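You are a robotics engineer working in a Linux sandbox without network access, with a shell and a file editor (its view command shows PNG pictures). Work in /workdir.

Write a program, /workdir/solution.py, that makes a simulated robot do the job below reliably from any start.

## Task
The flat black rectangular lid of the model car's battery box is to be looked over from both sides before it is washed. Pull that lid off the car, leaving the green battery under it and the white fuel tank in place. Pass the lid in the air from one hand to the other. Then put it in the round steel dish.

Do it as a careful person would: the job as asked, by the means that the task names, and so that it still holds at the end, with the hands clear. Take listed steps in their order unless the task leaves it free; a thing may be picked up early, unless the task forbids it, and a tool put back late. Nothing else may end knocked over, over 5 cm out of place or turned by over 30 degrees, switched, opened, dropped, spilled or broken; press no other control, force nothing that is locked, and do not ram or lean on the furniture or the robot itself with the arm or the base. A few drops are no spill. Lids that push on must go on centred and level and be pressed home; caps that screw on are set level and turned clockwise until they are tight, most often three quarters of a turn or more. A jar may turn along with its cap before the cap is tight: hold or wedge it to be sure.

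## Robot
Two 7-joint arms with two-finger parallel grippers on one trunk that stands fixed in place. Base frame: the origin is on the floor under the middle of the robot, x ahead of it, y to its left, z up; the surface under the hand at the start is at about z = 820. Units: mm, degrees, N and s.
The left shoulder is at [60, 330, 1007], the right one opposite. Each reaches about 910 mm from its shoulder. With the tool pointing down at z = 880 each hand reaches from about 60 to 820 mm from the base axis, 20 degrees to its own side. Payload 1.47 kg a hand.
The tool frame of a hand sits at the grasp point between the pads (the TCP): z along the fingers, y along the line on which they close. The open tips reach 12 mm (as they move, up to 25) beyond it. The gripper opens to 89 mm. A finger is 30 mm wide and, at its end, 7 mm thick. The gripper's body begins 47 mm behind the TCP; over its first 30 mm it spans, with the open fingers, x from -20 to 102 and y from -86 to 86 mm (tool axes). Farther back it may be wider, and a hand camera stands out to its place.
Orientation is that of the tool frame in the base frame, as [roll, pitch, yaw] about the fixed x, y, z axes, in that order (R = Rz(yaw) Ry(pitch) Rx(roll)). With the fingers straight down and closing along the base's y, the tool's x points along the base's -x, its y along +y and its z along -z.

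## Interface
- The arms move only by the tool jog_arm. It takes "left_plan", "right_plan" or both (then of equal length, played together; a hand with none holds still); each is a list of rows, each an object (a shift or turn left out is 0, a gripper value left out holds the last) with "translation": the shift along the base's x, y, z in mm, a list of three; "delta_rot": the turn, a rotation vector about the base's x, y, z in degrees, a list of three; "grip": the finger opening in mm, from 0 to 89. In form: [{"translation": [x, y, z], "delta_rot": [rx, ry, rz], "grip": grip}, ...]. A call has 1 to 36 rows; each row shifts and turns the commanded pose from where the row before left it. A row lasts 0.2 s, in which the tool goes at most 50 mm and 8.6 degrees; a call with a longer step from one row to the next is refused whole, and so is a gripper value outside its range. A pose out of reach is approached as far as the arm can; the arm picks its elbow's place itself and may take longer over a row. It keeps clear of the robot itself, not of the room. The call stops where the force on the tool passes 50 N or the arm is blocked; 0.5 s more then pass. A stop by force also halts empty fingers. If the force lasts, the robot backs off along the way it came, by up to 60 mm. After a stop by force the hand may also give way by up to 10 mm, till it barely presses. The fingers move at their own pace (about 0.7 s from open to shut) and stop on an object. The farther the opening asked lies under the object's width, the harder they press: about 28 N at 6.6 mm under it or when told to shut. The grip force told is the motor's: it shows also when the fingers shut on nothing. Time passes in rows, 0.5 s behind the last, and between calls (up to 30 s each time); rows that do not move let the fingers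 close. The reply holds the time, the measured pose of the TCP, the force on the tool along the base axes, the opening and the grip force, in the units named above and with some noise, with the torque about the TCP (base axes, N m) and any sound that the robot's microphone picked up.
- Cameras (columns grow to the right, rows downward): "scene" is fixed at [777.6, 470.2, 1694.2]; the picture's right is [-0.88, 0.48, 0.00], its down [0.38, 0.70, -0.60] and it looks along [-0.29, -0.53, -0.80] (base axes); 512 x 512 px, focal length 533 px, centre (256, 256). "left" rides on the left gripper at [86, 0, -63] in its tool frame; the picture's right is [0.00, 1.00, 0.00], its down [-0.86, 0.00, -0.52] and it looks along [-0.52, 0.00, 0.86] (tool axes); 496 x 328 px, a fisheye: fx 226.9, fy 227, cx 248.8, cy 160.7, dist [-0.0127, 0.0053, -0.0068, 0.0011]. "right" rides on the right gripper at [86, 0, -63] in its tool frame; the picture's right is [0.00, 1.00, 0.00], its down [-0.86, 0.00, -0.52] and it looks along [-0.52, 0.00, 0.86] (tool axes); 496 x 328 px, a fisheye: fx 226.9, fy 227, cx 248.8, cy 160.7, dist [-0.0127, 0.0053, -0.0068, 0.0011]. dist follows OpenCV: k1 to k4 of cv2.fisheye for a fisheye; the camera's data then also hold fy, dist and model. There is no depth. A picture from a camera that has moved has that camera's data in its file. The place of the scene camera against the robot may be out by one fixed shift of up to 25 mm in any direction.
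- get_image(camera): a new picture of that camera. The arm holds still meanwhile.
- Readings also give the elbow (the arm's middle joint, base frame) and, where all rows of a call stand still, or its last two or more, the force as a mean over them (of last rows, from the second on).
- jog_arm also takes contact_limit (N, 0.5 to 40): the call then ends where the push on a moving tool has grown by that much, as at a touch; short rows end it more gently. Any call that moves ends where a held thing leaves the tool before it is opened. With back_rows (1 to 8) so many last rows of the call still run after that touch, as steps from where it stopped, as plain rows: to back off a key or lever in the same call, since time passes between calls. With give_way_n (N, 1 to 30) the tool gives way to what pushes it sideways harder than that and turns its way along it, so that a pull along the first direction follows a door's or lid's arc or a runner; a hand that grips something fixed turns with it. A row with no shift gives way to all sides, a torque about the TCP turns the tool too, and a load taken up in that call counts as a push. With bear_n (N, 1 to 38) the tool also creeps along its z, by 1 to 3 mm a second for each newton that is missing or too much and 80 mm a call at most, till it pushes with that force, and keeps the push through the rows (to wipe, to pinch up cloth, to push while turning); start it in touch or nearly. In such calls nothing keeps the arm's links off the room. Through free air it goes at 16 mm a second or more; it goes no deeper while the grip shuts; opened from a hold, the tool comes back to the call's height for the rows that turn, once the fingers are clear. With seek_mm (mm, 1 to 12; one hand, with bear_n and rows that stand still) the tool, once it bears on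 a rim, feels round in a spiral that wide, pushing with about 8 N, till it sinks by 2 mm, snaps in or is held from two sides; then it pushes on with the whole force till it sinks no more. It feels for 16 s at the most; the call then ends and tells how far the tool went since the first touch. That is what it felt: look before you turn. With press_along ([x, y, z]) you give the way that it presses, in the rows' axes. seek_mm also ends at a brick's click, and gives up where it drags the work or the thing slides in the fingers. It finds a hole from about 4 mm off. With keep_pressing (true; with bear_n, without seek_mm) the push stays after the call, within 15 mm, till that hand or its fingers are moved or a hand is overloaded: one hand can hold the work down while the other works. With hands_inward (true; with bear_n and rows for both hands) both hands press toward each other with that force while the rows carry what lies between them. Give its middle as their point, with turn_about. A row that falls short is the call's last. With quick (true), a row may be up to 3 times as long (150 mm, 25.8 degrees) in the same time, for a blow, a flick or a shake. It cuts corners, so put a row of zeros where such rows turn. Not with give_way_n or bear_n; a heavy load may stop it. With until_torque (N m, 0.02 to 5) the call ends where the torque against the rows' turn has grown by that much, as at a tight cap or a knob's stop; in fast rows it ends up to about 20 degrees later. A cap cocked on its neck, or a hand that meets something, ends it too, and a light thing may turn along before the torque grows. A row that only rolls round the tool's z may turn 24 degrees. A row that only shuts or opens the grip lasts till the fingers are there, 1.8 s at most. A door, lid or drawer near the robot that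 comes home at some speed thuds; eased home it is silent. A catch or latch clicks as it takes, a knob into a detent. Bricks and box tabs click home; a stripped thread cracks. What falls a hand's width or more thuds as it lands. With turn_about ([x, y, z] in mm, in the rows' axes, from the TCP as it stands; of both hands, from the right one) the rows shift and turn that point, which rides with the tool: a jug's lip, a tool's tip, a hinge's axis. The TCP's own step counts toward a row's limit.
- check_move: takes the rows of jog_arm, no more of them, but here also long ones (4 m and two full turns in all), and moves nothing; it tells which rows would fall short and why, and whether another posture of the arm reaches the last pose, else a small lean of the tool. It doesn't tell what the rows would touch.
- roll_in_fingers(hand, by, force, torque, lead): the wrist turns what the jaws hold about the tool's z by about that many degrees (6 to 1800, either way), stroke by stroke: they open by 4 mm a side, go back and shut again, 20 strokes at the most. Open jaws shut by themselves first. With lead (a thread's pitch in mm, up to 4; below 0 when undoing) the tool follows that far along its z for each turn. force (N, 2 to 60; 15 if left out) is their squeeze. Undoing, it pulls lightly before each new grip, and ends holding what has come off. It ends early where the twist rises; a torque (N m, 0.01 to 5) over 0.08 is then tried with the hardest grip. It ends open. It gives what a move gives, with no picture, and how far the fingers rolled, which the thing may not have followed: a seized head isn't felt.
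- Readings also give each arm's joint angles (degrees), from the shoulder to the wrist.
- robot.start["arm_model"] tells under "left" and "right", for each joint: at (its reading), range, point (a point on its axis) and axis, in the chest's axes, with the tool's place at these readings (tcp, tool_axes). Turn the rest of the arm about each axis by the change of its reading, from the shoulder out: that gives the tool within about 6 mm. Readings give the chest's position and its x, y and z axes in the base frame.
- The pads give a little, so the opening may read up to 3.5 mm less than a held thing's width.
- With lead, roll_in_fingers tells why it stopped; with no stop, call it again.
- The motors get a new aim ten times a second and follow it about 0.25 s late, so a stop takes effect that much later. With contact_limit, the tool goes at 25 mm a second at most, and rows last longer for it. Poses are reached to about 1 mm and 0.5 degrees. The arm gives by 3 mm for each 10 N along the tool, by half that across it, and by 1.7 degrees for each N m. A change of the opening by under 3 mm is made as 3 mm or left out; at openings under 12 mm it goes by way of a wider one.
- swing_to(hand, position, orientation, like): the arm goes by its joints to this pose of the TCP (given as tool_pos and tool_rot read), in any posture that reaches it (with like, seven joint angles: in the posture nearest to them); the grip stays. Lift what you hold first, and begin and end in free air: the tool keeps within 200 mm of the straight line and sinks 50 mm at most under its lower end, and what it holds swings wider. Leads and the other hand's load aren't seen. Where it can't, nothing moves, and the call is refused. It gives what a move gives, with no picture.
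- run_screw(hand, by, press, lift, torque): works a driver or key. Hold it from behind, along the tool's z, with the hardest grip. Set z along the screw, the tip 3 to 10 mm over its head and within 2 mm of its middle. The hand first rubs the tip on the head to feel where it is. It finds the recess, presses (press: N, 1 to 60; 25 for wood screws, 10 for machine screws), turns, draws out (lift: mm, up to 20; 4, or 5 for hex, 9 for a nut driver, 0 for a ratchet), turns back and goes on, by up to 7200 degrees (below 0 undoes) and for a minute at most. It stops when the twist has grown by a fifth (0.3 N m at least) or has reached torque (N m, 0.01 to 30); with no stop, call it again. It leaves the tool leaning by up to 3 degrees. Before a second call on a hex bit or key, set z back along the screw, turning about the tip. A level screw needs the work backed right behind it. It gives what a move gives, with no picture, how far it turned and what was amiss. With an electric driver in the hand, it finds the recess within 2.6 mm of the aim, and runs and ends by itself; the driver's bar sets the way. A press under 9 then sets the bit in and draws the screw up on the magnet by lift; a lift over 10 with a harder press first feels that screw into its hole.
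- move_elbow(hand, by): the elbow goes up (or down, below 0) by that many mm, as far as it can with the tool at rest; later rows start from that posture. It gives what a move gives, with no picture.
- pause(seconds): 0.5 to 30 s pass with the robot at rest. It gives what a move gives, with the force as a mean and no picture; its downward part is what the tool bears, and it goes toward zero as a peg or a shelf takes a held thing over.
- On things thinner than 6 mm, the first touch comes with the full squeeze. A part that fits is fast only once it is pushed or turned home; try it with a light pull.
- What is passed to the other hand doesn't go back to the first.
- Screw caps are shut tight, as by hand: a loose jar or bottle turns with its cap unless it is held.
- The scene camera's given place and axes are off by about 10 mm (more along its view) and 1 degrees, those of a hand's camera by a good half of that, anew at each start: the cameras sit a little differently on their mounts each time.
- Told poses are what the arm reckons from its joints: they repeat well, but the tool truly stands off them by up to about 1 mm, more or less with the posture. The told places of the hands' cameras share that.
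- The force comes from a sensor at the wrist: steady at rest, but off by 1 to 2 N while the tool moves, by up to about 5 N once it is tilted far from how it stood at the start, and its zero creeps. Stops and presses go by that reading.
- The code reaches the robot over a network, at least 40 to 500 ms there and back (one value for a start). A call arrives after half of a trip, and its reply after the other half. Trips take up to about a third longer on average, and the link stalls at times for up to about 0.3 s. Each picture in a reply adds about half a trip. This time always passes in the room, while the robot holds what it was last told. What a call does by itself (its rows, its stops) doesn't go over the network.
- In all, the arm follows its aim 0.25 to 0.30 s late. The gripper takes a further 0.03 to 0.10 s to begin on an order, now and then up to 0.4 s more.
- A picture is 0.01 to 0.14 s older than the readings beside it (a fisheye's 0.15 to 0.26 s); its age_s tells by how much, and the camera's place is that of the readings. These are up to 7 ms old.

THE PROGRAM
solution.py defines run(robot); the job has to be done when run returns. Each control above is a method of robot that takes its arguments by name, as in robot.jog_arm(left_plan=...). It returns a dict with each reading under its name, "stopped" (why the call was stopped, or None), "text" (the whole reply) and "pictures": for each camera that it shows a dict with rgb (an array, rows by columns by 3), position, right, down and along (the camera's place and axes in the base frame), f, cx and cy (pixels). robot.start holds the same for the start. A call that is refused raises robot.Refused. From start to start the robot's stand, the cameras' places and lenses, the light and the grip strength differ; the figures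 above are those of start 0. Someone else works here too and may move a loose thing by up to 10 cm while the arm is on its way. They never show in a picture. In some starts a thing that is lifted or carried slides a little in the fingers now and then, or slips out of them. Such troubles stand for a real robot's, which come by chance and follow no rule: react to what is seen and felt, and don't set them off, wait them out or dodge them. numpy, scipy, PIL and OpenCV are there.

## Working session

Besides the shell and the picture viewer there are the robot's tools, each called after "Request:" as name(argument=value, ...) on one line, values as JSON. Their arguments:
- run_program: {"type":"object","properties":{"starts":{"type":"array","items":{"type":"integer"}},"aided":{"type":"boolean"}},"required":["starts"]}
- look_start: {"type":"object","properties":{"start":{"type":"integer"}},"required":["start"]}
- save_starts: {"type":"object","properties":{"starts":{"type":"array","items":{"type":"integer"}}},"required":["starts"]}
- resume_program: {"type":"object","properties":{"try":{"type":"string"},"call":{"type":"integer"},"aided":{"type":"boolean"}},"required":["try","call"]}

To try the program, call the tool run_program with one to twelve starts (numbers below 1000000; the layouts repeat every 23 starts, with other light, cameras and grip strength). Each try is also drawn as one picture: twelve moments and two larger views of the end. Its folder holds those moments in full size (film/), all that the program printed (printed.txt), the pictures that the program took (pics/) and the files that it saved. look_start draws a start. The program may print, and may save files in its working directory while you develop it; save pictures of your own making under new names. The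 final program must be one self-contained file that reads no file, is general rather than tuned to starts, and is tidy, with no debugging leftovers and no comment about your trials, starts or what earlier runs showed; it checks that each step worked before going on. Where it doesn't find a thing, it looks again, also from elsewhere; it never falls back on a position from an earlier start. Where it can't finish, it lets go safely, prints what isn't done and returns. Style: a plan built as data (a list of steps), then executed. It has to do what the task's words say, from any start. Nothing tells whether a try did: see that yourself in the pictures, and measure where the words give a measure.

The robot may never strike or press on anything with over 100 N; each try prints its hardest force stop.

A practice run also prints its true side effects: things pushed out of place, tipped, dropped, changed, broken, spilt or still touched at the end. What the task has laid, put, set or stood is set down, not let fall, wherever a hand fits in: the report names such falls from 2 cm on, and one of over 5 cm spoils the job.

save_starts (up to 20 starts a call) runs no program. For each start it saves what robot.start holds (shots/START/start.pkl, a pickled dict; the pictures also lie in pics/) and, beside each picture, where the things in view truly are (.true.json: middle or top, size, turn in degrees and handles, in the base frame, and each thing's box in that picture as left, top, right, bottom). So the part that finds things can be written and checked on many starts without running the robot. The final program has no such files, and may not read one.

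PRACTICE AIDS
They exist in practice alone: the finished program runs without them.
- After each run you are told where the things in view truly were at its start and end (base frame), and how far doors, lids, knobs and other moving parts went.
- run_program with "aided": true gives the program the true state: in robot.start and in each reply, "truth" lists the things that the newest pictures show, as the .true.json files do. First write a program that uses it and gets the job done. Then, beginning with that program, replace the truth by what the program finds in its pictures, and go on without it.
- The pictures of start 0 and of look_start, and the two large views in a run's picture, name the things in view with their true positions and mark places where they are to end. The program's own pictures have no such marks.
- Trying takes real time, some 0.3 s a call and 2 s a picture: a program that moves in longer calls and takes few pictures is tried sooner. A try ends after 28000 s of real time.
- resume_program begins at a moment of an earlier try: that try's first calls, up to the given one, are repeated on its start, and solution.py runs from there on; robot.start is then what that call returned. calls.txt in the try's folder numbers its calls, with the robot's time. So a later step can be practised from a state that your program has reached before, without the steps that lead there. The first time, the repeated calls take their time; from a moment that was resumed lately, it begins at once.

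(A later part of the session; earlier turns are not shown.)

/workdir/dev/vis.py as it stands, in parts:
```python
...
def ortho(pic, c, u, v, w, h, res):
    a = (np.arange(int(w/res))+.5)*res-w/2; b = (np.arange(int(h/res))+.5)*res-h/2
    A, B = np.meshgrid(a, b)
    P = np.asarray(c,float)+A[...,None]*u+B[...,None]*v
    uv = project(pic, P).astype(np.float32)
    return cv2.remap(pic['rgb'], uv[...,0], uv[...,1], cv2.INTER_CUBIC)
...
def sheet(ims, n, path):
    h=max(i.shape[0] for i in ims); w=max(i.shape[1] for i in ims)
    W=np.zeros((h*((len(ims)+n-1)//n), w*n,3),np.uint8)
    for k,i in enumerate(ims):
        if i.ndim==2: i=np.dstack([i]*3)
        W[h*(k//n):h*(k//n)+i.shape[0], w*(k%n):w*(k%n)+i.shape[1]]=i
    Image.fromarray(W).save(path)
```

```bash
cd /workdir; for s in 18 23 26 29; do echo == $s; grep -E "^(REL|touch|ev)" runs/012_start$s/out.txt | cut -c1-130; done; cat dev/ba.py; cat dev/ex7.py; python -c "
import pickle
s=pickle.load(open('shots/3/start.pkl','rb'))
print({k:(v if k not in ('pictures','arm_model','text') else '...') for k,v in s.items()})
print({k:(v if k!='rgb' else v.shape) for k,v in s['pictures']['left'].items()})
print({k:(v if k!='rgb' else v.shape) for k,v in s['pictures']['scene'].items()})
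"; cat shots/3/pics/000_scene.true.json | head -c 3000
```

```text
== 18
ev 0.2971449470629257
touch nub [701.6 118.9 886.4] F [-0.4, 0.2, 1.1] T [-0.01, -0.03, 0.0] gap 16.8 stopped in row 13 (left hand): the force on the to
REL gripped t 21.9 [-16.12   9.48  26.36] lid [718.0, 110.0, 860.0] -57.0 0 gap 7.2 24.8  []
REL pulled t 23.5 [-15.98   9.36  26.26] lid [718.0, 111.0, 867.0] -57.0 1 gap 7.2 25.2  ['heard: pop']
REL shifted t 25.1 [-16.1    9.22  26.58] lid [703.0, 100.0, 867.0] -57.0 0 gap 7.2 24.6  []
touch rest [687.1 108.9 889.7] F [-0.1, 0.0, 1.1] T [-0.01, -0.02, -0.01] gap 7.2 stopped in row 7 (left hand): the force on the t
REL rest t 27.2 [-15.89  10.02  26.61] lid [704.0, 101.0, 863.0] -57.0 1 gap 7.2 25.3 stopped in row 7 (left hand): the force on t
REL open t 28.4 [-16.04   9.69  27.51] lid [703.0, 101.0, 862.0] -56.0 5 gap 14.0 0.0  []
REL rested t 31.0 [-18.79  -0.34  45.23] lid [703.0, 101.0, 862.0] -56.0 5 gap 38.0 0.0  []
touch side [693.2 116.5 881.6] F [-0.2, -0.1, 2.5] T [0.08, -0.02, 0.01] gap 38.0 None
REL regripped t 38.7 [-19.65   0.5   19.54] lid [705.0, 101.0, 862.0] -57.0 5 gap 28.8 24.9  []
REL before drop t 45.4 [-19.99   1.06  19.34] lid [391.0, -65.0, 916.0] -73.0 24 gap 28.8 24.5  []
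REL dropped t 47.0 [  6.39   8.6  104.12] lid [391.0, -68.0, 827.0] -74.0 0 gap 88.8 0.1  ['heard: thud']
REL find t 48.8 [-26.41   7.29 153.55] lid [391.0, -68.0, 827.0] -74.0 0 gap 88.8 0.0  []
== 23
ev 0.7520679039894795
touch nub [651.8  69.3 887.1] F [-0.1, -0.1, 0.9] T [0.01, 0.01, -0.01] gap 16.7 stopped in row 12 (left hand): the force on the t
REL gripped t 22.9 [-16.57   9.01  26.96] lid [668.0, 60.0, 860.0] -57.0 0 gap 7.1 25.6  []
REL pulled t 24.6 [-16.04   9.12  27.06] lid [668.0, 61.0, 867.0] -57.0 1 gap 7.1 26.3  ['heard: pop']
REL shifted t 26.4 [-16.39   8.46  27.17] lid [653.0, 51.0, 867.0] -57.0 1 gap 7.1 25.9  []
touch rest [636.9  59.7 889.3] F [-0.2, 0.0, 0.8] T [-0.02, 0.0, -0.01] gap 7.1 stopped in row 8 (left hand): the force on the too
REL rest t 28.9 [-16.63   9.3   27.39] lid [654.0, 51.0, 862.0] -56.0 2 gap 7.1 26.1 stopped in row 8 (left hand): the force on th
REL open t 30.2 [-16.57   9.21  27.39] lid [654.0, 51.0, 862.0] -56.0 5 gap 13.9 0.0  []
REL rested t 33.0 [-19.3    0.15  45.17] lid [654.0, 51.0, 862.0] -56.0 5 gap 38.1 0.2  []
touch side [643.9  66.8 882.2] F [-0.2, 0.2, 0.7] T [0.0, 0.02, 0.0] gap 38.1 stopped in row 27 (left hand): the force on the tool
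REL regripped t 41.4 [-18.73  -0.18  20.47] lid [654.0, 51.0, 862.0] -57.0 4 gap 28.5 25.8  []
REL before drop t 47.0 [-18.65  -0.3   20.77] lid [422.0, 25.0, 938.0] -72.0 3 gap 28.5 25.9  []
REL dropped t 48.5 [-10.26  -4.93 132.03] lid [415.0, 32.0, 827.0] -51.0 0 gap 88.7 0.1  []
REL find t 50.0 [-11.17  -1.52 153.48] lid [415.0, 32.0, 827.0] -51.0 0 gap 88.7 0.0  []
== 26
ev -1.544745126212463
touch nub [650.1  68.1 886.6] F [0.0, 0.3, 0.7] T [0.0, -0.03, 0.01] gap 16.4 stopped in row 13 (left hand): the force on the tool
REL gripped t 21.9 [-16.09   9.5   26.41] lid [667.0, 60.0, 860.0] -57.0 0 gap 7.1 27.4  []
REL pulled t 23.6 [-16.91  10.4   27.01] lid [667.0, 60.0, 867.0] -57.0 1 gap 7.1 28.1  ['heard: pop']
REL shifted t 25.2 [-15.72  10.37  26.25] lid [653.0, 51.0, 866.0] -57.0 1 gap 7.1 27.5  []
touch rest [636.5  58.8 889.4] F [-0.3, 0.1, 0.4] T [-0.03, -0.03, -0.01] gap 7.1 stopped in row 6 (left hand): the force on the t
REL rest t 27.4 [-16.81  10.11  26.38] lid [654.0, 50.0, 863.0] -57.0 1 gap 7.1 28.0 stopped in row 6 (left hand): the force on th
REL open t 28.6 [-16.76  10.03  27.38] lid [654.0, 50.0, 862.0] -57.0 5 gap 13.9 0.0  []
REL rested t 31.3 [-19.9    1.17  44.07] lid [654.0, 50.0, 862.0] -57.0 5 gap 38.1 0.0  []
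touch side [642.5  66.  881.5] F [-0.4, 0.3, 0.7] T [0.01, -0.02, 0.01] gap 38.1 stopped in row 27 (left hand): the force on the t
REL regripped t 39.6 [-19.58   0.76  19.87] lid [654.0, 50.0, 862.0] -57.0 3 gap 28.5 28.1  []
REL before drop t 44.7 [-19.8    0.52  21.93] lid [527.0, 82.0, 880.0] -60.0 1 gap 28.5 28.0  []
REL dropped t 46.6 [-16.55   1.03  74.93] lid [526.0, 85.0, 827.0] -60.0 0 gap 88.7 0.0  []
REL find t 48.4 [-13.68   8.78 153.08] lid [526.0, 85.0, 827.0] -60.0 0 gap 88.7 0.1  []
== 29
ev 1.1402890160598913
touch nub [652.5  68.6 887. ] F [-0.3, 0.2, 0.6] T [0.0, -0.02, 0.0] gap 17.2 stopped in row 13 (left hand): the force on the tool
REL gripped t 21.0 [-15.44   8.76  26.89] lid [668.0, 60.0, 860.0] -57.0 0 gap 7.2 27.7  []
REL pulled t 22.6 [-15.48   7.78  26.64] lid [668.0, 61.0, 868.0] -57.0 1 gap 7.2 27.9  ['heard: pop']
REL shifted t 24.3 [-14.85   8.29  27.41] lid [652.0, 50.0, 866.0] -57.0 0 gap 7.2 27.8  []
touch rest [637.4  57.7 890.2] F [-0.3, -0.3, 0.8] T [0.01, -0.02, -0.01] gap 7.2 stopped in row 6 (left hand): the force on the t
REL rest t 26.3 [-15.17   8.79  27.11] lid [653.0, 50.0, 863.0] -57.0 1 gap 7.2 27.9 stopped in row 6 (left hand): the force on th
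REL open t 27.4 [-15.13   8.7   28.11] lid [653.0, 50.0, 862.0] -56.0 5 gap 14.0 0.1  []
REL rested t 29.4 [-18.97  -1.89  45.07] lid [653.0, 50.0, 862.0] -56.0 5 gap 38.0 0.0  []
touch side [644.6  66.6 880.7] F [0.2, -0.3, 0.4] T [0.04, 0.03, -0.01] gap 38.0 None
REL regripped t 37.2 [-18.88   0.13  18.67] lid [655.0, 51.0, 862.0] -56.0 3 gap 28.9 28.2  []
REL before drop t 42.2 [-18.35  -0.04  17.04] lid [416.0, -9.0, 920.0] -63.0 3 gap 28.3 27.8  []
REL dropped t 43.6 [-32.83   3.73  92.08] lid [426.0, -20.0, 845.0] -50.0 28 gap 88.8 0.1  []
REL find t 45.2 [-25.23  17.3  135.99] lid [426.0, -20.0, 845.0] -50.0 28 gap 88.8 0.0  []
import sys; sys.path.insert(0,'dev')
from vis import *
from scipy.optimize import least_squares
def rays(pic, uv):
    uv=np.asarray(uv,float)
    x=(uv[...,0]-pic['cx'])/pic['f']; y=(uv[...,1]-pic['cy'])/pic.get('fy',pic['f'])
    if 'dist' in pic:
        td=np.hypot(x,y)+1e-12; t=td.copy(); k=pic['dist']
        for _ in range(6):
            t2=t*t; t=td/(1+t2*(k[0]+t2*(k[1]+t2*(k[2]+t2*k[3]))))
        s=np.sin(t)/td; d=np.stack([x*s,y*s,np.cos(t)],-1)
    else:
        d=np.stack([x,y,np.ones_like(x)],-1); d/=np.linalg.norm(d,axis=-1,keepdims=True)
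    return d@np.array([pic['right'],pic['down'],pic['along']])
def corrected(pic, e):
    A=np.array([pic['right'],pic['down'],pic['along']]).T
    B=A@Ro.from_rotvec(e[3:6],degrees=True).as_matrix()
    q=dict(pic); q['position']=pic['position']+A@e[:3]; q['right'],q['down'],q['along']=B.T
    if len(e)>6:
        q['f']=pic['f']*(1+e[6]/100); q['fy']=pic['fy']*(1+e[6]/100)
    return q
def tri(p1,d1,p2,d2):
    w=p1-p2; b=(d1*d2).sum(-1); d=(d1*w).sum(-1); e=(d2*w).sum(-1)
    den=1-b*b+1e-9; s=(b*e-d)/den; t=(e-b*d)/den
    return (p1+s[:,None]*d1+p2+t[:,None]*d2)/2
def matches(pics,c,size=260,res=0.5):
    sift=cv2.SIFT_create(3000,contrastThreshold=0.02); F=[]
    ex,ey=np.array([0,1.,0]),np.array([1.,0,0])
    for p in pics:
        g=cv2.cvtColor(gam(ortho(p,c,ex,ey,size,size,res)),cv2.COLOR_RGB2GRAY)
        k,d=sift.detectAndCompute(g,None)
        xy=np.array([q.pt for q in k]); P=c+((xy[:,:1]+.5)*res-size/2)*ex+((xy[:,1:]+.5)*res-size/2)*ey
        F.append((project(p,P),d,P))
    M=[]
    for i in range(len(pics)):
        for j in range(i):
            m=cv2.BFMatcher().knnMatch(F[i][1],F[j][1],k=2)
            m=[(a.queryIdx,a.trainIdx) for a,b in m if a.distance<.75*b.distance]
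            if not m: continue
            a,b=np.array(m).T
            ok=np.linalg.norm(F[i][2][a]-F[j][2][b],axis=1)<60
            M.append((i,j,F[i][0][a[ok]],F[j][0][b[ok]]))
    return M
def calib(pics,M,n=6,sig=None):
    sig=np.array([5,5,5,1,1,1,2.])[:n]
    def res(e):
        Q=[corrected(p,e) for p in pics]; out=[]
        for i,j,a,b in M:
            d1,d2=rays(Q[i],a),rays(Q[j],b); t=Q[i]['position']-Q[j]['position']; t/=np.linalg.norm(t)
            r=(np.cross(d1,d2)@t)/np.sqrt((np.cross(t,d1)**2).sum(1)+(np.cross(t,d2)**2).sum(1)+1e-9)
            out.append(r*227)
        return np.concatenate(out+[.3*e/sig])
    e=np.zeros(n)
    for fs in (3,1,.4):
        r=least_squares(res,e,loss='cauchy',f_scale=fs); e=r.x
    J=r.jac; cov=np.linalg.inv(J.T@J)*.3**2
    print('n',len(r.fun),'med',np.median(abs(r.fun)),'e',e,'sd',np.sqrt(np.diag(cov)))
    return e
if __name__=='__main__':
    L=pickle.load(open(sys.argv[1],'rb')); pics=[e['pic'] for e in L if e['cam']=='left']
    M=matches(pics,np.array([667,60,850.]))
    print([(i,j,len(a)) for i,j,a,b in M])
    calib(pics,M); calib(pics,M,7)
def ori(yaw, lean=(0,0,0)): return rv(lean)@down(yaw)
def heard(rep): return [l for l in rep['text'].split('\n') if 'heard' in l]
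def rel(b, h, say):
    t = b.truth['battery box lid']; p, R = b.pose(h)
    print('REL', say, 't', b.last['clock'], R.T@(np.array(t['centre'])-p), 'lid', t['centre'], t['yaw'], t['tilt'], 'gap', b.last[h+'_finger_gap'], b.last[h+'_finger_force'], b.last['stopped'], heard(b.last), 'dish', b.truth['steel parts dish']['centre'])
def run(robot):
    import contextlib, traceback
    b = Bot(robot)
    with open('out.txt','w') as f, contextlib.redirect_stdout(f):
        try: job(b)
        except Exception: print(traceback.format_exc())
    b.save()
def job(b):
    h = 'left'
    quiet(b.move, 'right', [330,-220,1100], down(-30))
    lid = b.truth['battery box lid']; c = np.array(lid['centre']); c[2] = 861.5
    quiet(b.move, h, c+[-30,0,90], down(33), grip=20)
    b.shot(h, 'over')
    lid = b.truth['battery box lid']; c = np.array(lid['centre']); c[2] = 861.5
    a = np.radians(lid['yaw']); u = -np.array([np.cos(a), np.sin(a), 0]); v = np.array([-np.sin(a), np.cos(a), 0])
    yaw = lid['yaw']+90; R = down(yaw)
    quiet(b.move, h, c+15*u-9*v+[0,0,60], R)
    quiet(b.move, h, c+15*u-9*v+[0,0,34], R)
    touch(b, h, [0,0,-15], step=1.0, say='nub')
    b.grip(h, 0)
    b.shot(h, 'gripped'); rel(b, h, 'gripped')
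    quiet(b.move, h, b.pose(h)[0]+[0,0,12], R, step=2); rel(b, h, 'pulled')
    quiet(b.move, h, b.pose(h)[0]+[0,0,45], R, step=10); rel(b, h, 'up')
    b.shot(h, 'up'); rel(b, h, 'up')
    p, Q = b.pose(h)
    M = np.array([u, np.cross([0,0,1], u), [0,0,1]]).T   # lid axes: long, across, up
    lidR = Q.T@M; lidp = Q.T@(np.array([*b.truth['battery box lid']['centre'][:2], p[2]-25.2])-p)
    quiet(b.move, h, p-120*v+[0,0,10], R, step=25); rel(b, h, 'off car')
    RL = ori(0, [-20,0,0])
    quiet(b.move, h, [400,140,950], RL, step=25); rel(b, h, 'at meeting')
    b.shot(h, 'meeting'); rel(b, h, 'at meeting')
    p, Q = b.pose(h); M = Q@lidR; o = p+Q@lidp
    U, W, N = M.T
    th = np.radians(65)
    z = np.sin(th)*U-np.cos(th)*N; x = np.cos(th)*U+np.sin(th)*N; RR = np.array([x, np.cross(z, x), z]).T
    tip = o-13*U-6*N
    g = tip-25.3*z
    b.move('right', g-130*z, RR, grip=50)
    b.shot('right', 'far'); rel(b, h, 'far')
    b.move('right', g-50*z, RR)
    b.shot('right', 'near'); b.shot('left', 'near'); rel(b, h, 'near')
    b.move('right', g, RR, step=5, contact_limit=4)
    b.shot('right', 'at'); rel(b, h, 'at')
    b.grip('right', 0); print(b.last['left_force'])
    b.shot('right', 'both'); rel(b, 'right', 'both')
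    b.grip('left', 20); print(b.last['right_force'])
    p, Q = b.pose(h)
    quiet(b.move, h, p-30*Q[:,2], Q, step=10)
    quiet(b.move, h, [330,300,1050], down(0))
    b.shot('right', 'passed'); rel(b, 'right', 'passed')
    p, Q = b.pose('right')
    off = np.array(b.truth['battery box lid']['centre'])-p
    d = np.array(b.truth['steel parts dish']['centre'])
    quiet(b.move, 'right', d-off+[0,0,80], Q, step=25)
    b.shot('right', 'over dish'); rel(b, 'right', 'over dish')
    d = np.array(b.truth['steel parts dish']['centre'])
    quiet(b.move, 'right', d-off+[0,0,25], Q, step=15)
    touch(b, 'right', [0,0,-35], step=1.5, say='dish')
    b.shot('right', 'down'); rel(b, 'right', 'down')
    b.grip('right', 38)
    p, Q = b.pose('right')
    quiet(b.move, 'right', p+[0,0,80], Q, step=15)
    b.shot('right', 'end'); rel(b, 'right', 'end')
    b.save()
{'stopped': None, 'text': '...', 'clock': 0.0, 'left_tool_pos': [353.2, 168.7, 1173.8], 'left_tool_rot': [-180.0, 0.0, 180.0], 'left_force': [0.0, 0.0, 0.0], 'left_torque': [0.0, 0.0, 0.0], 'left_finger_gap': 88.8, 'left_finger_force': 0.1, 'left_joint angles': [54.4, -25.4, -17.6, 105.6, -7.6, 98.7, -142.8], 'left_elbow': [26.0, 405.1, 1293.0], 'right_tool_pos': [370.2, -128.2, 1183.0], 'right_tool_rot': [-180.0, 0.0, 180.0], 'right_force': [0.0, 0.0, 0.0], 'right_torque': [0.0, 0.0, 0.0], 'right_finger_gap': 88.8, 'right_finger_force': 0.1, 'right_joint angles': [55.9, -17.6, -17.4, 98.0, -5.3, 98.8, -141.6], 'right_elbow': [49.8, -373.1, 1300.9], 'chest position': [0.0, 0.1, 1006.9], 'chest axes': [[1.0, 0.0, 0.0], [0.0, 1.0, 0.0], [0.0, 0.0, 1.0]], 'pictures': '...', 'arm_model': '...'}
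{'position': array([ 267.3,  168.9, 1237.6]), 'right': array([5.0e-04, 1.0e+00, 2.3e-03]), 'down': array([ 0.8557, -0.0015,  0.5174]), 'along': array([ 0.5174,  0.0017, -0.8557]), 'f': 226.9, 'cx': 248.8, 'cy': 160.7, 'fy': 227.0, 'dist': array([-0.0127,  0.0053, -0.0068,  0.0011]), 'model': 'fisheye', 'age_s': 0.232, 'rgb': (328, 496, 3)}
{'position': array([ 992.6,  199.1, 1682.4]), 'right': array([-0.4107,  0.9118,  0.    ]), 'down': array([ 0.7243,  0.3262, -0.6074]), 'along': array([-0.5539, -0.2495, -0.7944]), 'f': 627.1, 'cx': 256.0, 'cy': 256.0, 'age_s': 0.025, 'rgb': (512, 512, 3)}
{"time_s": 0.0, "things": [{"name": "model car", "centre": [691.0, 78.0, 880.0], "size": [364.0, 173.0, 112.0], "yaw": -57.0, "tilt": 0, "foot_top_z": [824.0, 936.0], "box": [126, 354, 403, 495]}, {"name": "battery box lid", "centre": [667.0, 61.0, 860.0], "size": [62.0, 28.0, 13.0], "yaw": -57.0, "tilt": 0, "foot_top_z": [853.0, 866.0], "box": [239, 390, 287, 417]}, {"name": "steel parts dish", "centre": [450.0, -50.0, 832.0], "size": [116.0, 113.0, 25.0], "yaw": -90.0, "tilt": 0, "foot_top_z": [820.0, 845.0], "box": [218, 240, 288, 300]}, {"name": "front foam wheel", "centre": [566.0, 123.0, 850.0], "size": [61.0, 61.0, 26.0], "yaw": -57.0, "tilt": 90, "foot_top_z": [819.0, 881.0], "box": [307, 343, 352, 379]}, {"name": "front left steering knuckle", "centre": [574.0, 128.0, 850.0], "moves": "turns", "axis": [0.0, 0.0, 1.0], "pivot": [574.0, 128.0, 850.0], "now": -0.0, "shut_open": [-18.0, 18.0], "box": [314, 361, 337, 380]}, {"name": "front left suspension arm", "centre": [602.0, 139.0, 841.0], "moves": "turns", "axis": [-0.55, 0.84, 0.0], "pivot": [614.0, 154.0, 831.0], "now": -0.0, "shut_open": [0.0, 4.0], "box": [319, 365, 349, 401]}, {"name": "front left tie rod", "centre": [620.0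, 118.0, 849.0], "moves": "turns", "axis": [0.0, 0.0, 1.0], "pivot": [600.0, 109.0, 851.0], "now": 0.0, "shut_open": [-20.0, 20.0], "box": [310, 375, 315, 393]}, {"name": "front belt pulley", "centre": [621.0, 87.0, 842.0], "moves": "turns", "axis": [0.84, 0.55, 0.0], "pivot": [621.0, 87.0, 842.0], "now": 1.4, "shut_open": [0.0, 360.0], "box": [284, 380, 301, 391]}, {"name": "exhaust coupler", "centre": [605.0, 65.0, 833.0], "size": [18.0, 18.0, 27.0], "yaw": -90.0, "tilt": 0, "foot_top_z": [820.0, 847.0], "box": [276, 365, 289, 383]}, {"name": "clutch shoe", "centre": [617.0, -54.0, 822.0], "size": [23.0, 23.0, 5.0], "yaw": -51.0, "tilt": 0, "foot_top_z": [820.0, 825.0], "box": [199, 349, 214, 364]}, {"name": "pinion gear", "centre": [604.0, -11.0, 824.0], "size": [9.0, 9.0, 9.0], "yaw": -90.0, "tilt": 0, "foot_top_z": [820.0, 829.0], "box": [233, 355, 239, 363]}, {"name": "exhaust coupler", "centre": [617.0, 50.0, 833.0], "size": [18.0, 18.0, 27.0], "yaw": -90.0, "tilt": 0, "foot_top_z": [820.0, 847.0], "box": [263, 368, 276, 385]}, {"name": "clutch shoe", "centre": [619.0, -27.0, 822.0], "size": [23.0, 23.0, 5.0], "yaw": -54.0, "tilt": 0, "foot_top_z": [820.0, 825.0], "box": [214, 356, 230, 371]}]}
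```

View /workdir/start0/pics/000_scene.png

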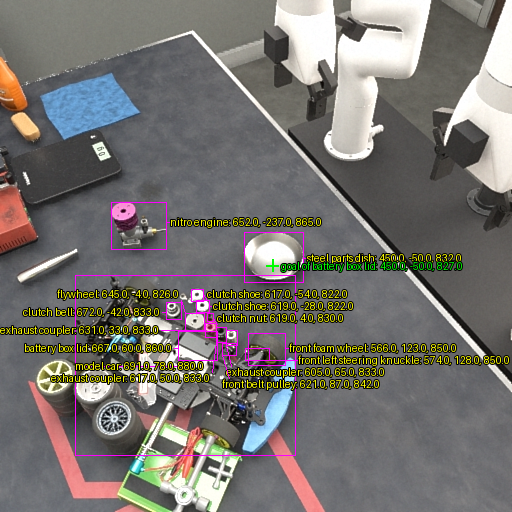

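```bash
cd /workdir
cat > /tmp/a.py <<'E'
import sys; sys.path.insert(0,'dev')
from vis import *
ims=[]
for s in range(0,12):
    p=pickle.load(open(f'shots/{s}/start.pkl','rb'))['pictures']['scene']
    ims.append(cv2.resize(p['rgb'],(384,384),interpolation=cv2.INTER_AREA))
sheet(ims,4,'view/a.png')
ims=[]
for s in (14,15,23):
    L=pickle.load(open(f'runs/012_start{s}/log.pkl','rb'))
    for e in L:
        if e['tag'] in('high','low123','low303'): ims.append(e['pic']['rgb'])
sheet(ims,3,'view/b.png')
E
python /tmp/a.py
```

```text
(no output)
```

View /workdir/view/a.png

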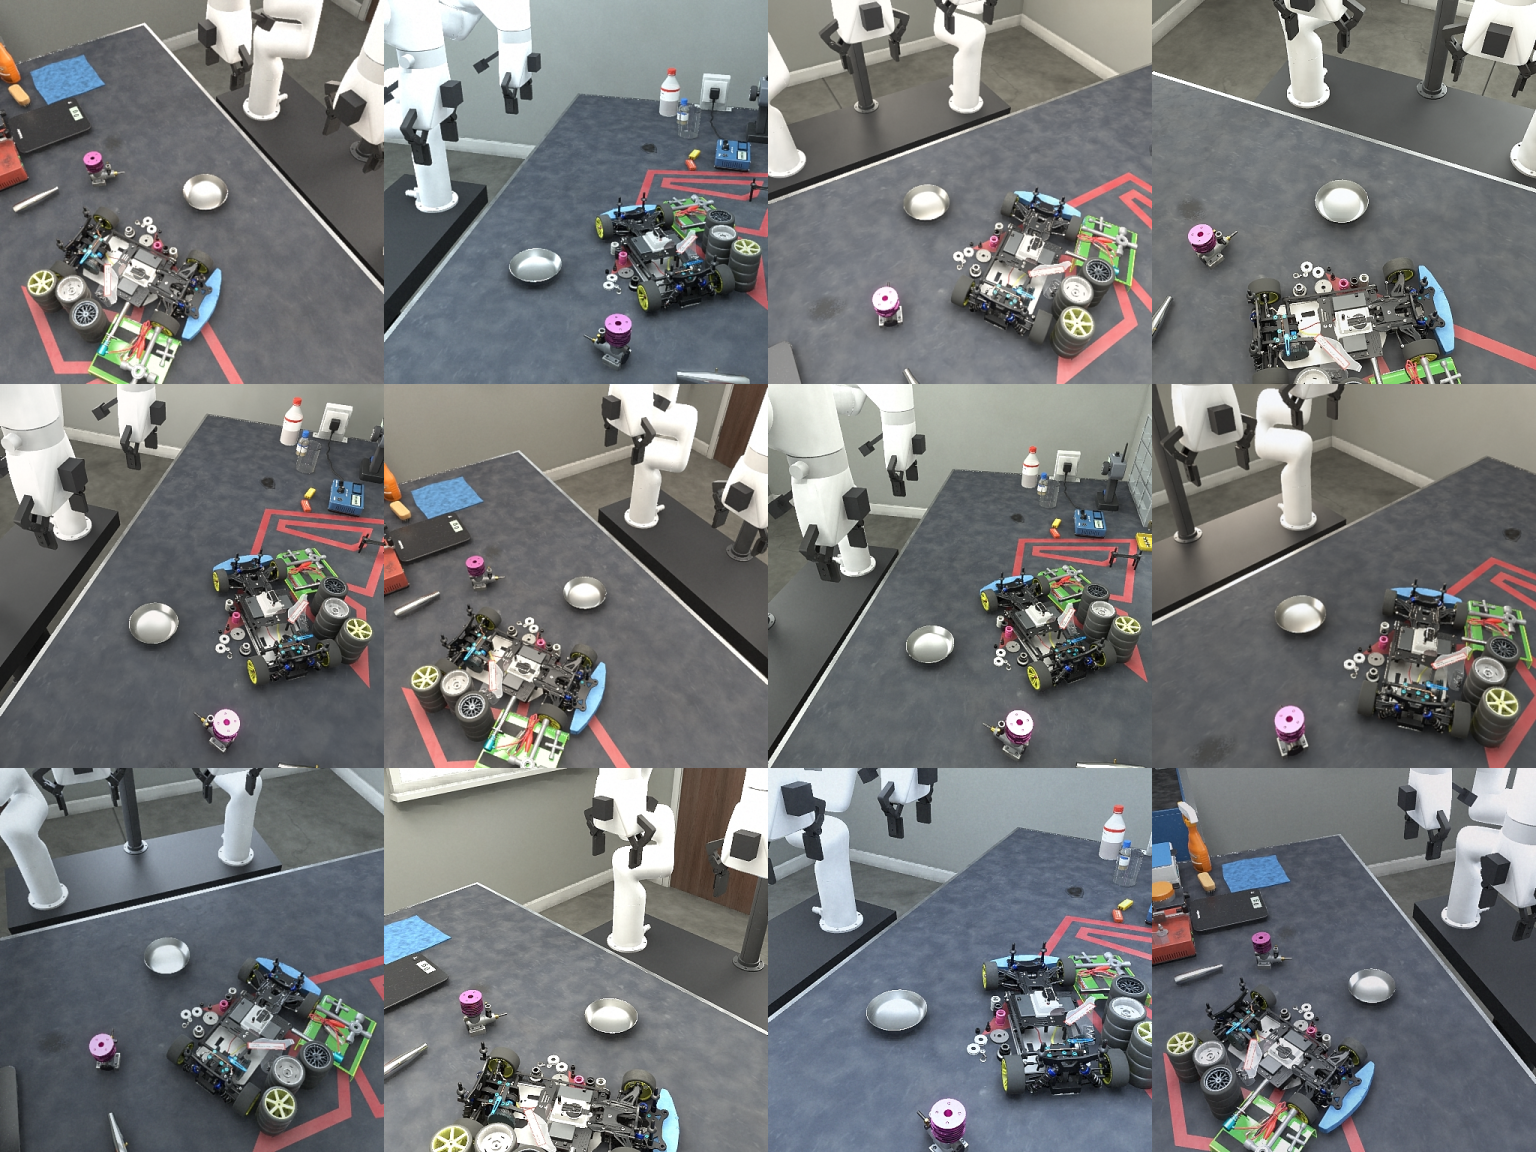

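View /workdir/view/b.png

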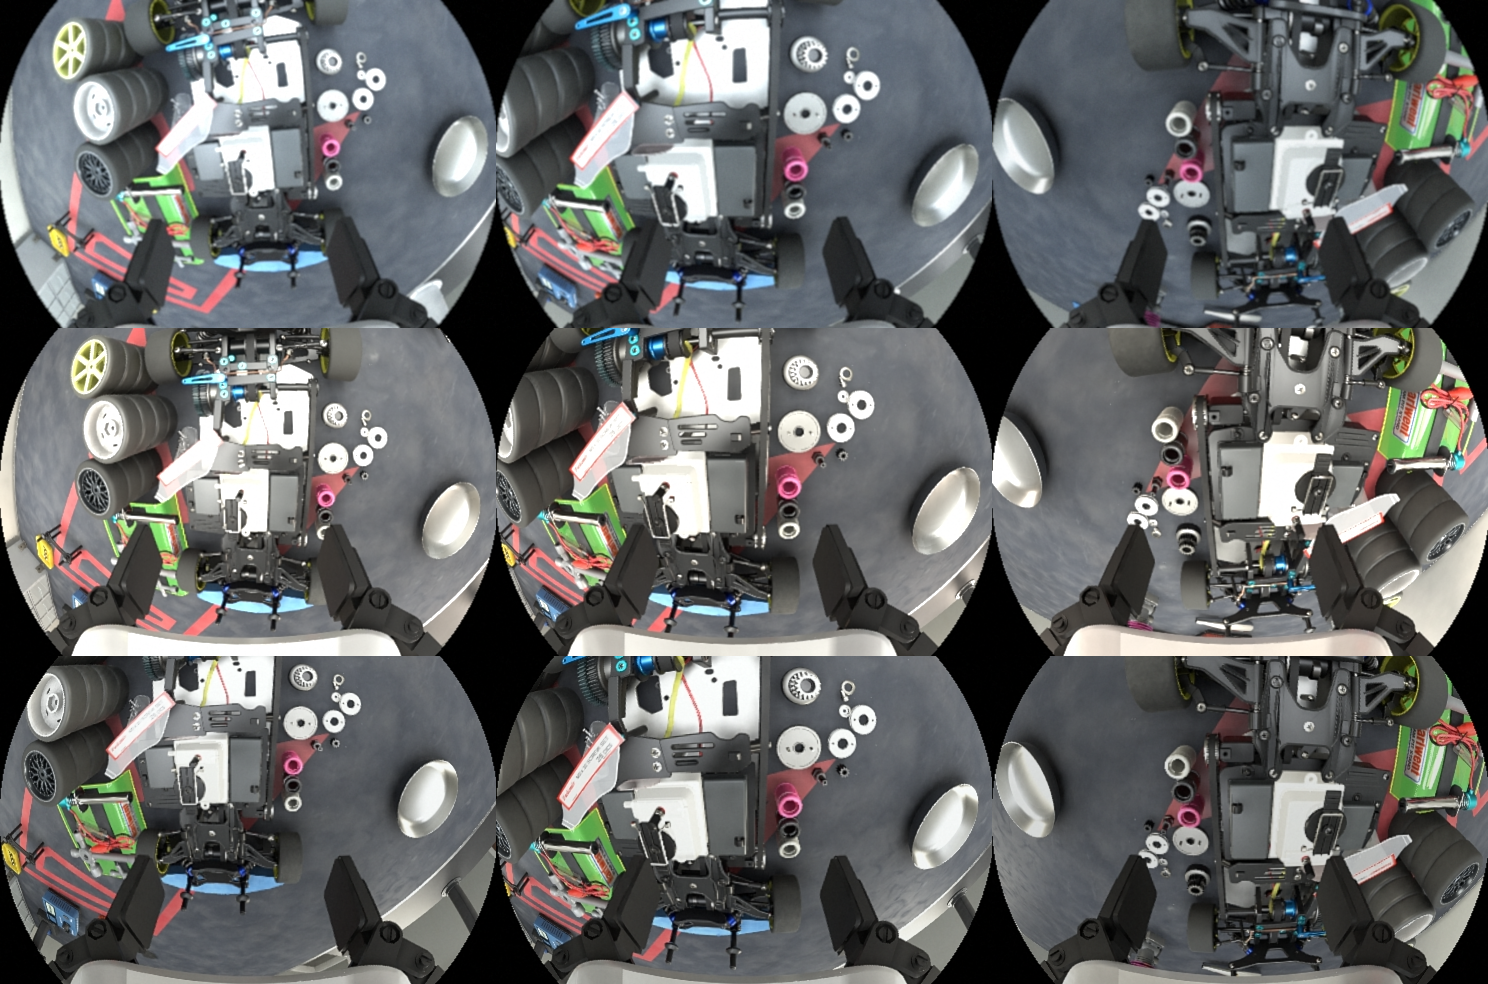

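```bash
cd /workdir; cat > dev/data.py <<'E'
import sys; sys.path.insert(0,'dev')
from vis import *
import json, glob
def start(s):
    st=pickle.load(open(f'shots/{s}/start.pkl','rb'))
    T={}
    for c in ('scene','left','right'):
        for t in json.load(open(f'shots/{s}/pics/000_{c}.true.json'))['things']: T[t['name']]=t
    return st,T
def frame(t,z=861.5):
    c=np.array(t['centre']); c[2]=z; a=np.radians(t['yaw'])
    return c,-np.array([np.cos(a),np.sin(a),0]),np.array([-np.sin(a),np.cos(a),0])
def log(name): return pickle.load(open(f'runs/{name}/log.pkl','rb'))
def truth(e,name='battery box lid'):
    for t in e['rep']['truth']:
        if t['name']==name: return t
E
cat > /tmp/a.py <<'E'
import sys; sys.path.insert(0,'dev')
from data import *
ims=[];acc={c:[] for c in ('scene','left','right')}
for s in range(40):
    st,T=start(s); c,u,v=frame(T['battery box lid'])
    for cam in acc:
        o=ortho(st['pictures'][cam],c+30*v,u,v,500,300,1); acc[cam].append(o)
ims=[np.mean(acc[c],0).astype(np.uint8) for c in acc]
for s in (1,7,9,22): ims+=[acc[c][s] for c in acc]
sheet(ims,3,'view/a.png')
E
python /tmp/a.py
```

```text
(no output)
```

View /workdir/view/a.png

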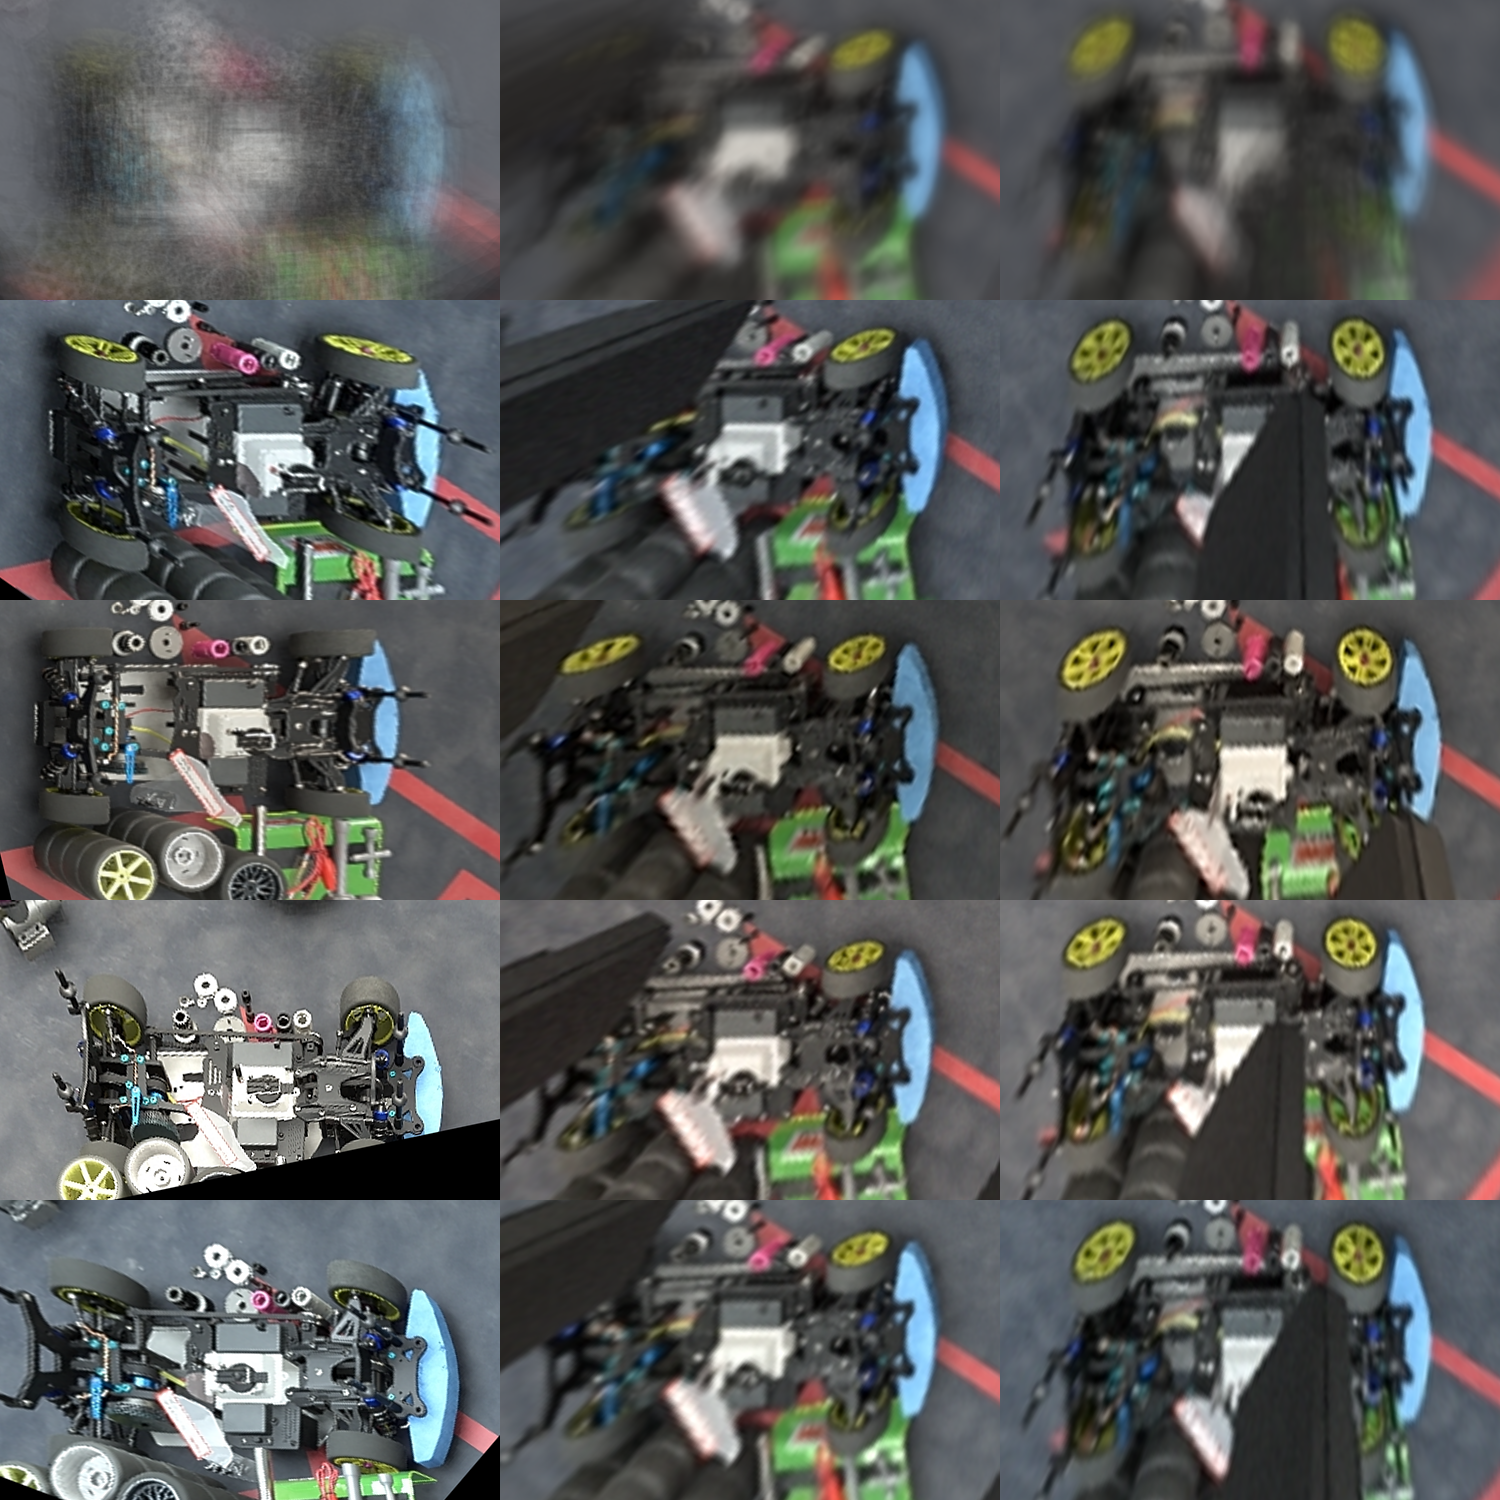

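```bash
cd /workdir; cat > /tmp/a.py <<'E'
import sys; sys.path.insert(0,'dev')
from data import *
ims=[]
for s in (14,15,17,23,29):
    for e in log(f'012_start{s}'):
        if e['tag'] in('high','low123','low303'):
            c,u,v=frame(truth(e))
            o=gam(ortho(e['pic'],c+10*v,u,v,100,64,.2),.7)
            for k in range(-40,41,10): cv2.line(o,(int((k+50)/.2),0),(int((k+50)/.2),6),(255,255,0),1)
            for k in range(-20,41,10): cv2.line(o,(0,int((k+22)/.2)),(6,int((k+22)/.2)),(255,255,0),1)
            ims.append(o)
sheet(ims,3,'view/a.png')
E
python /tmp/a.py
```

```text
(no output)
```

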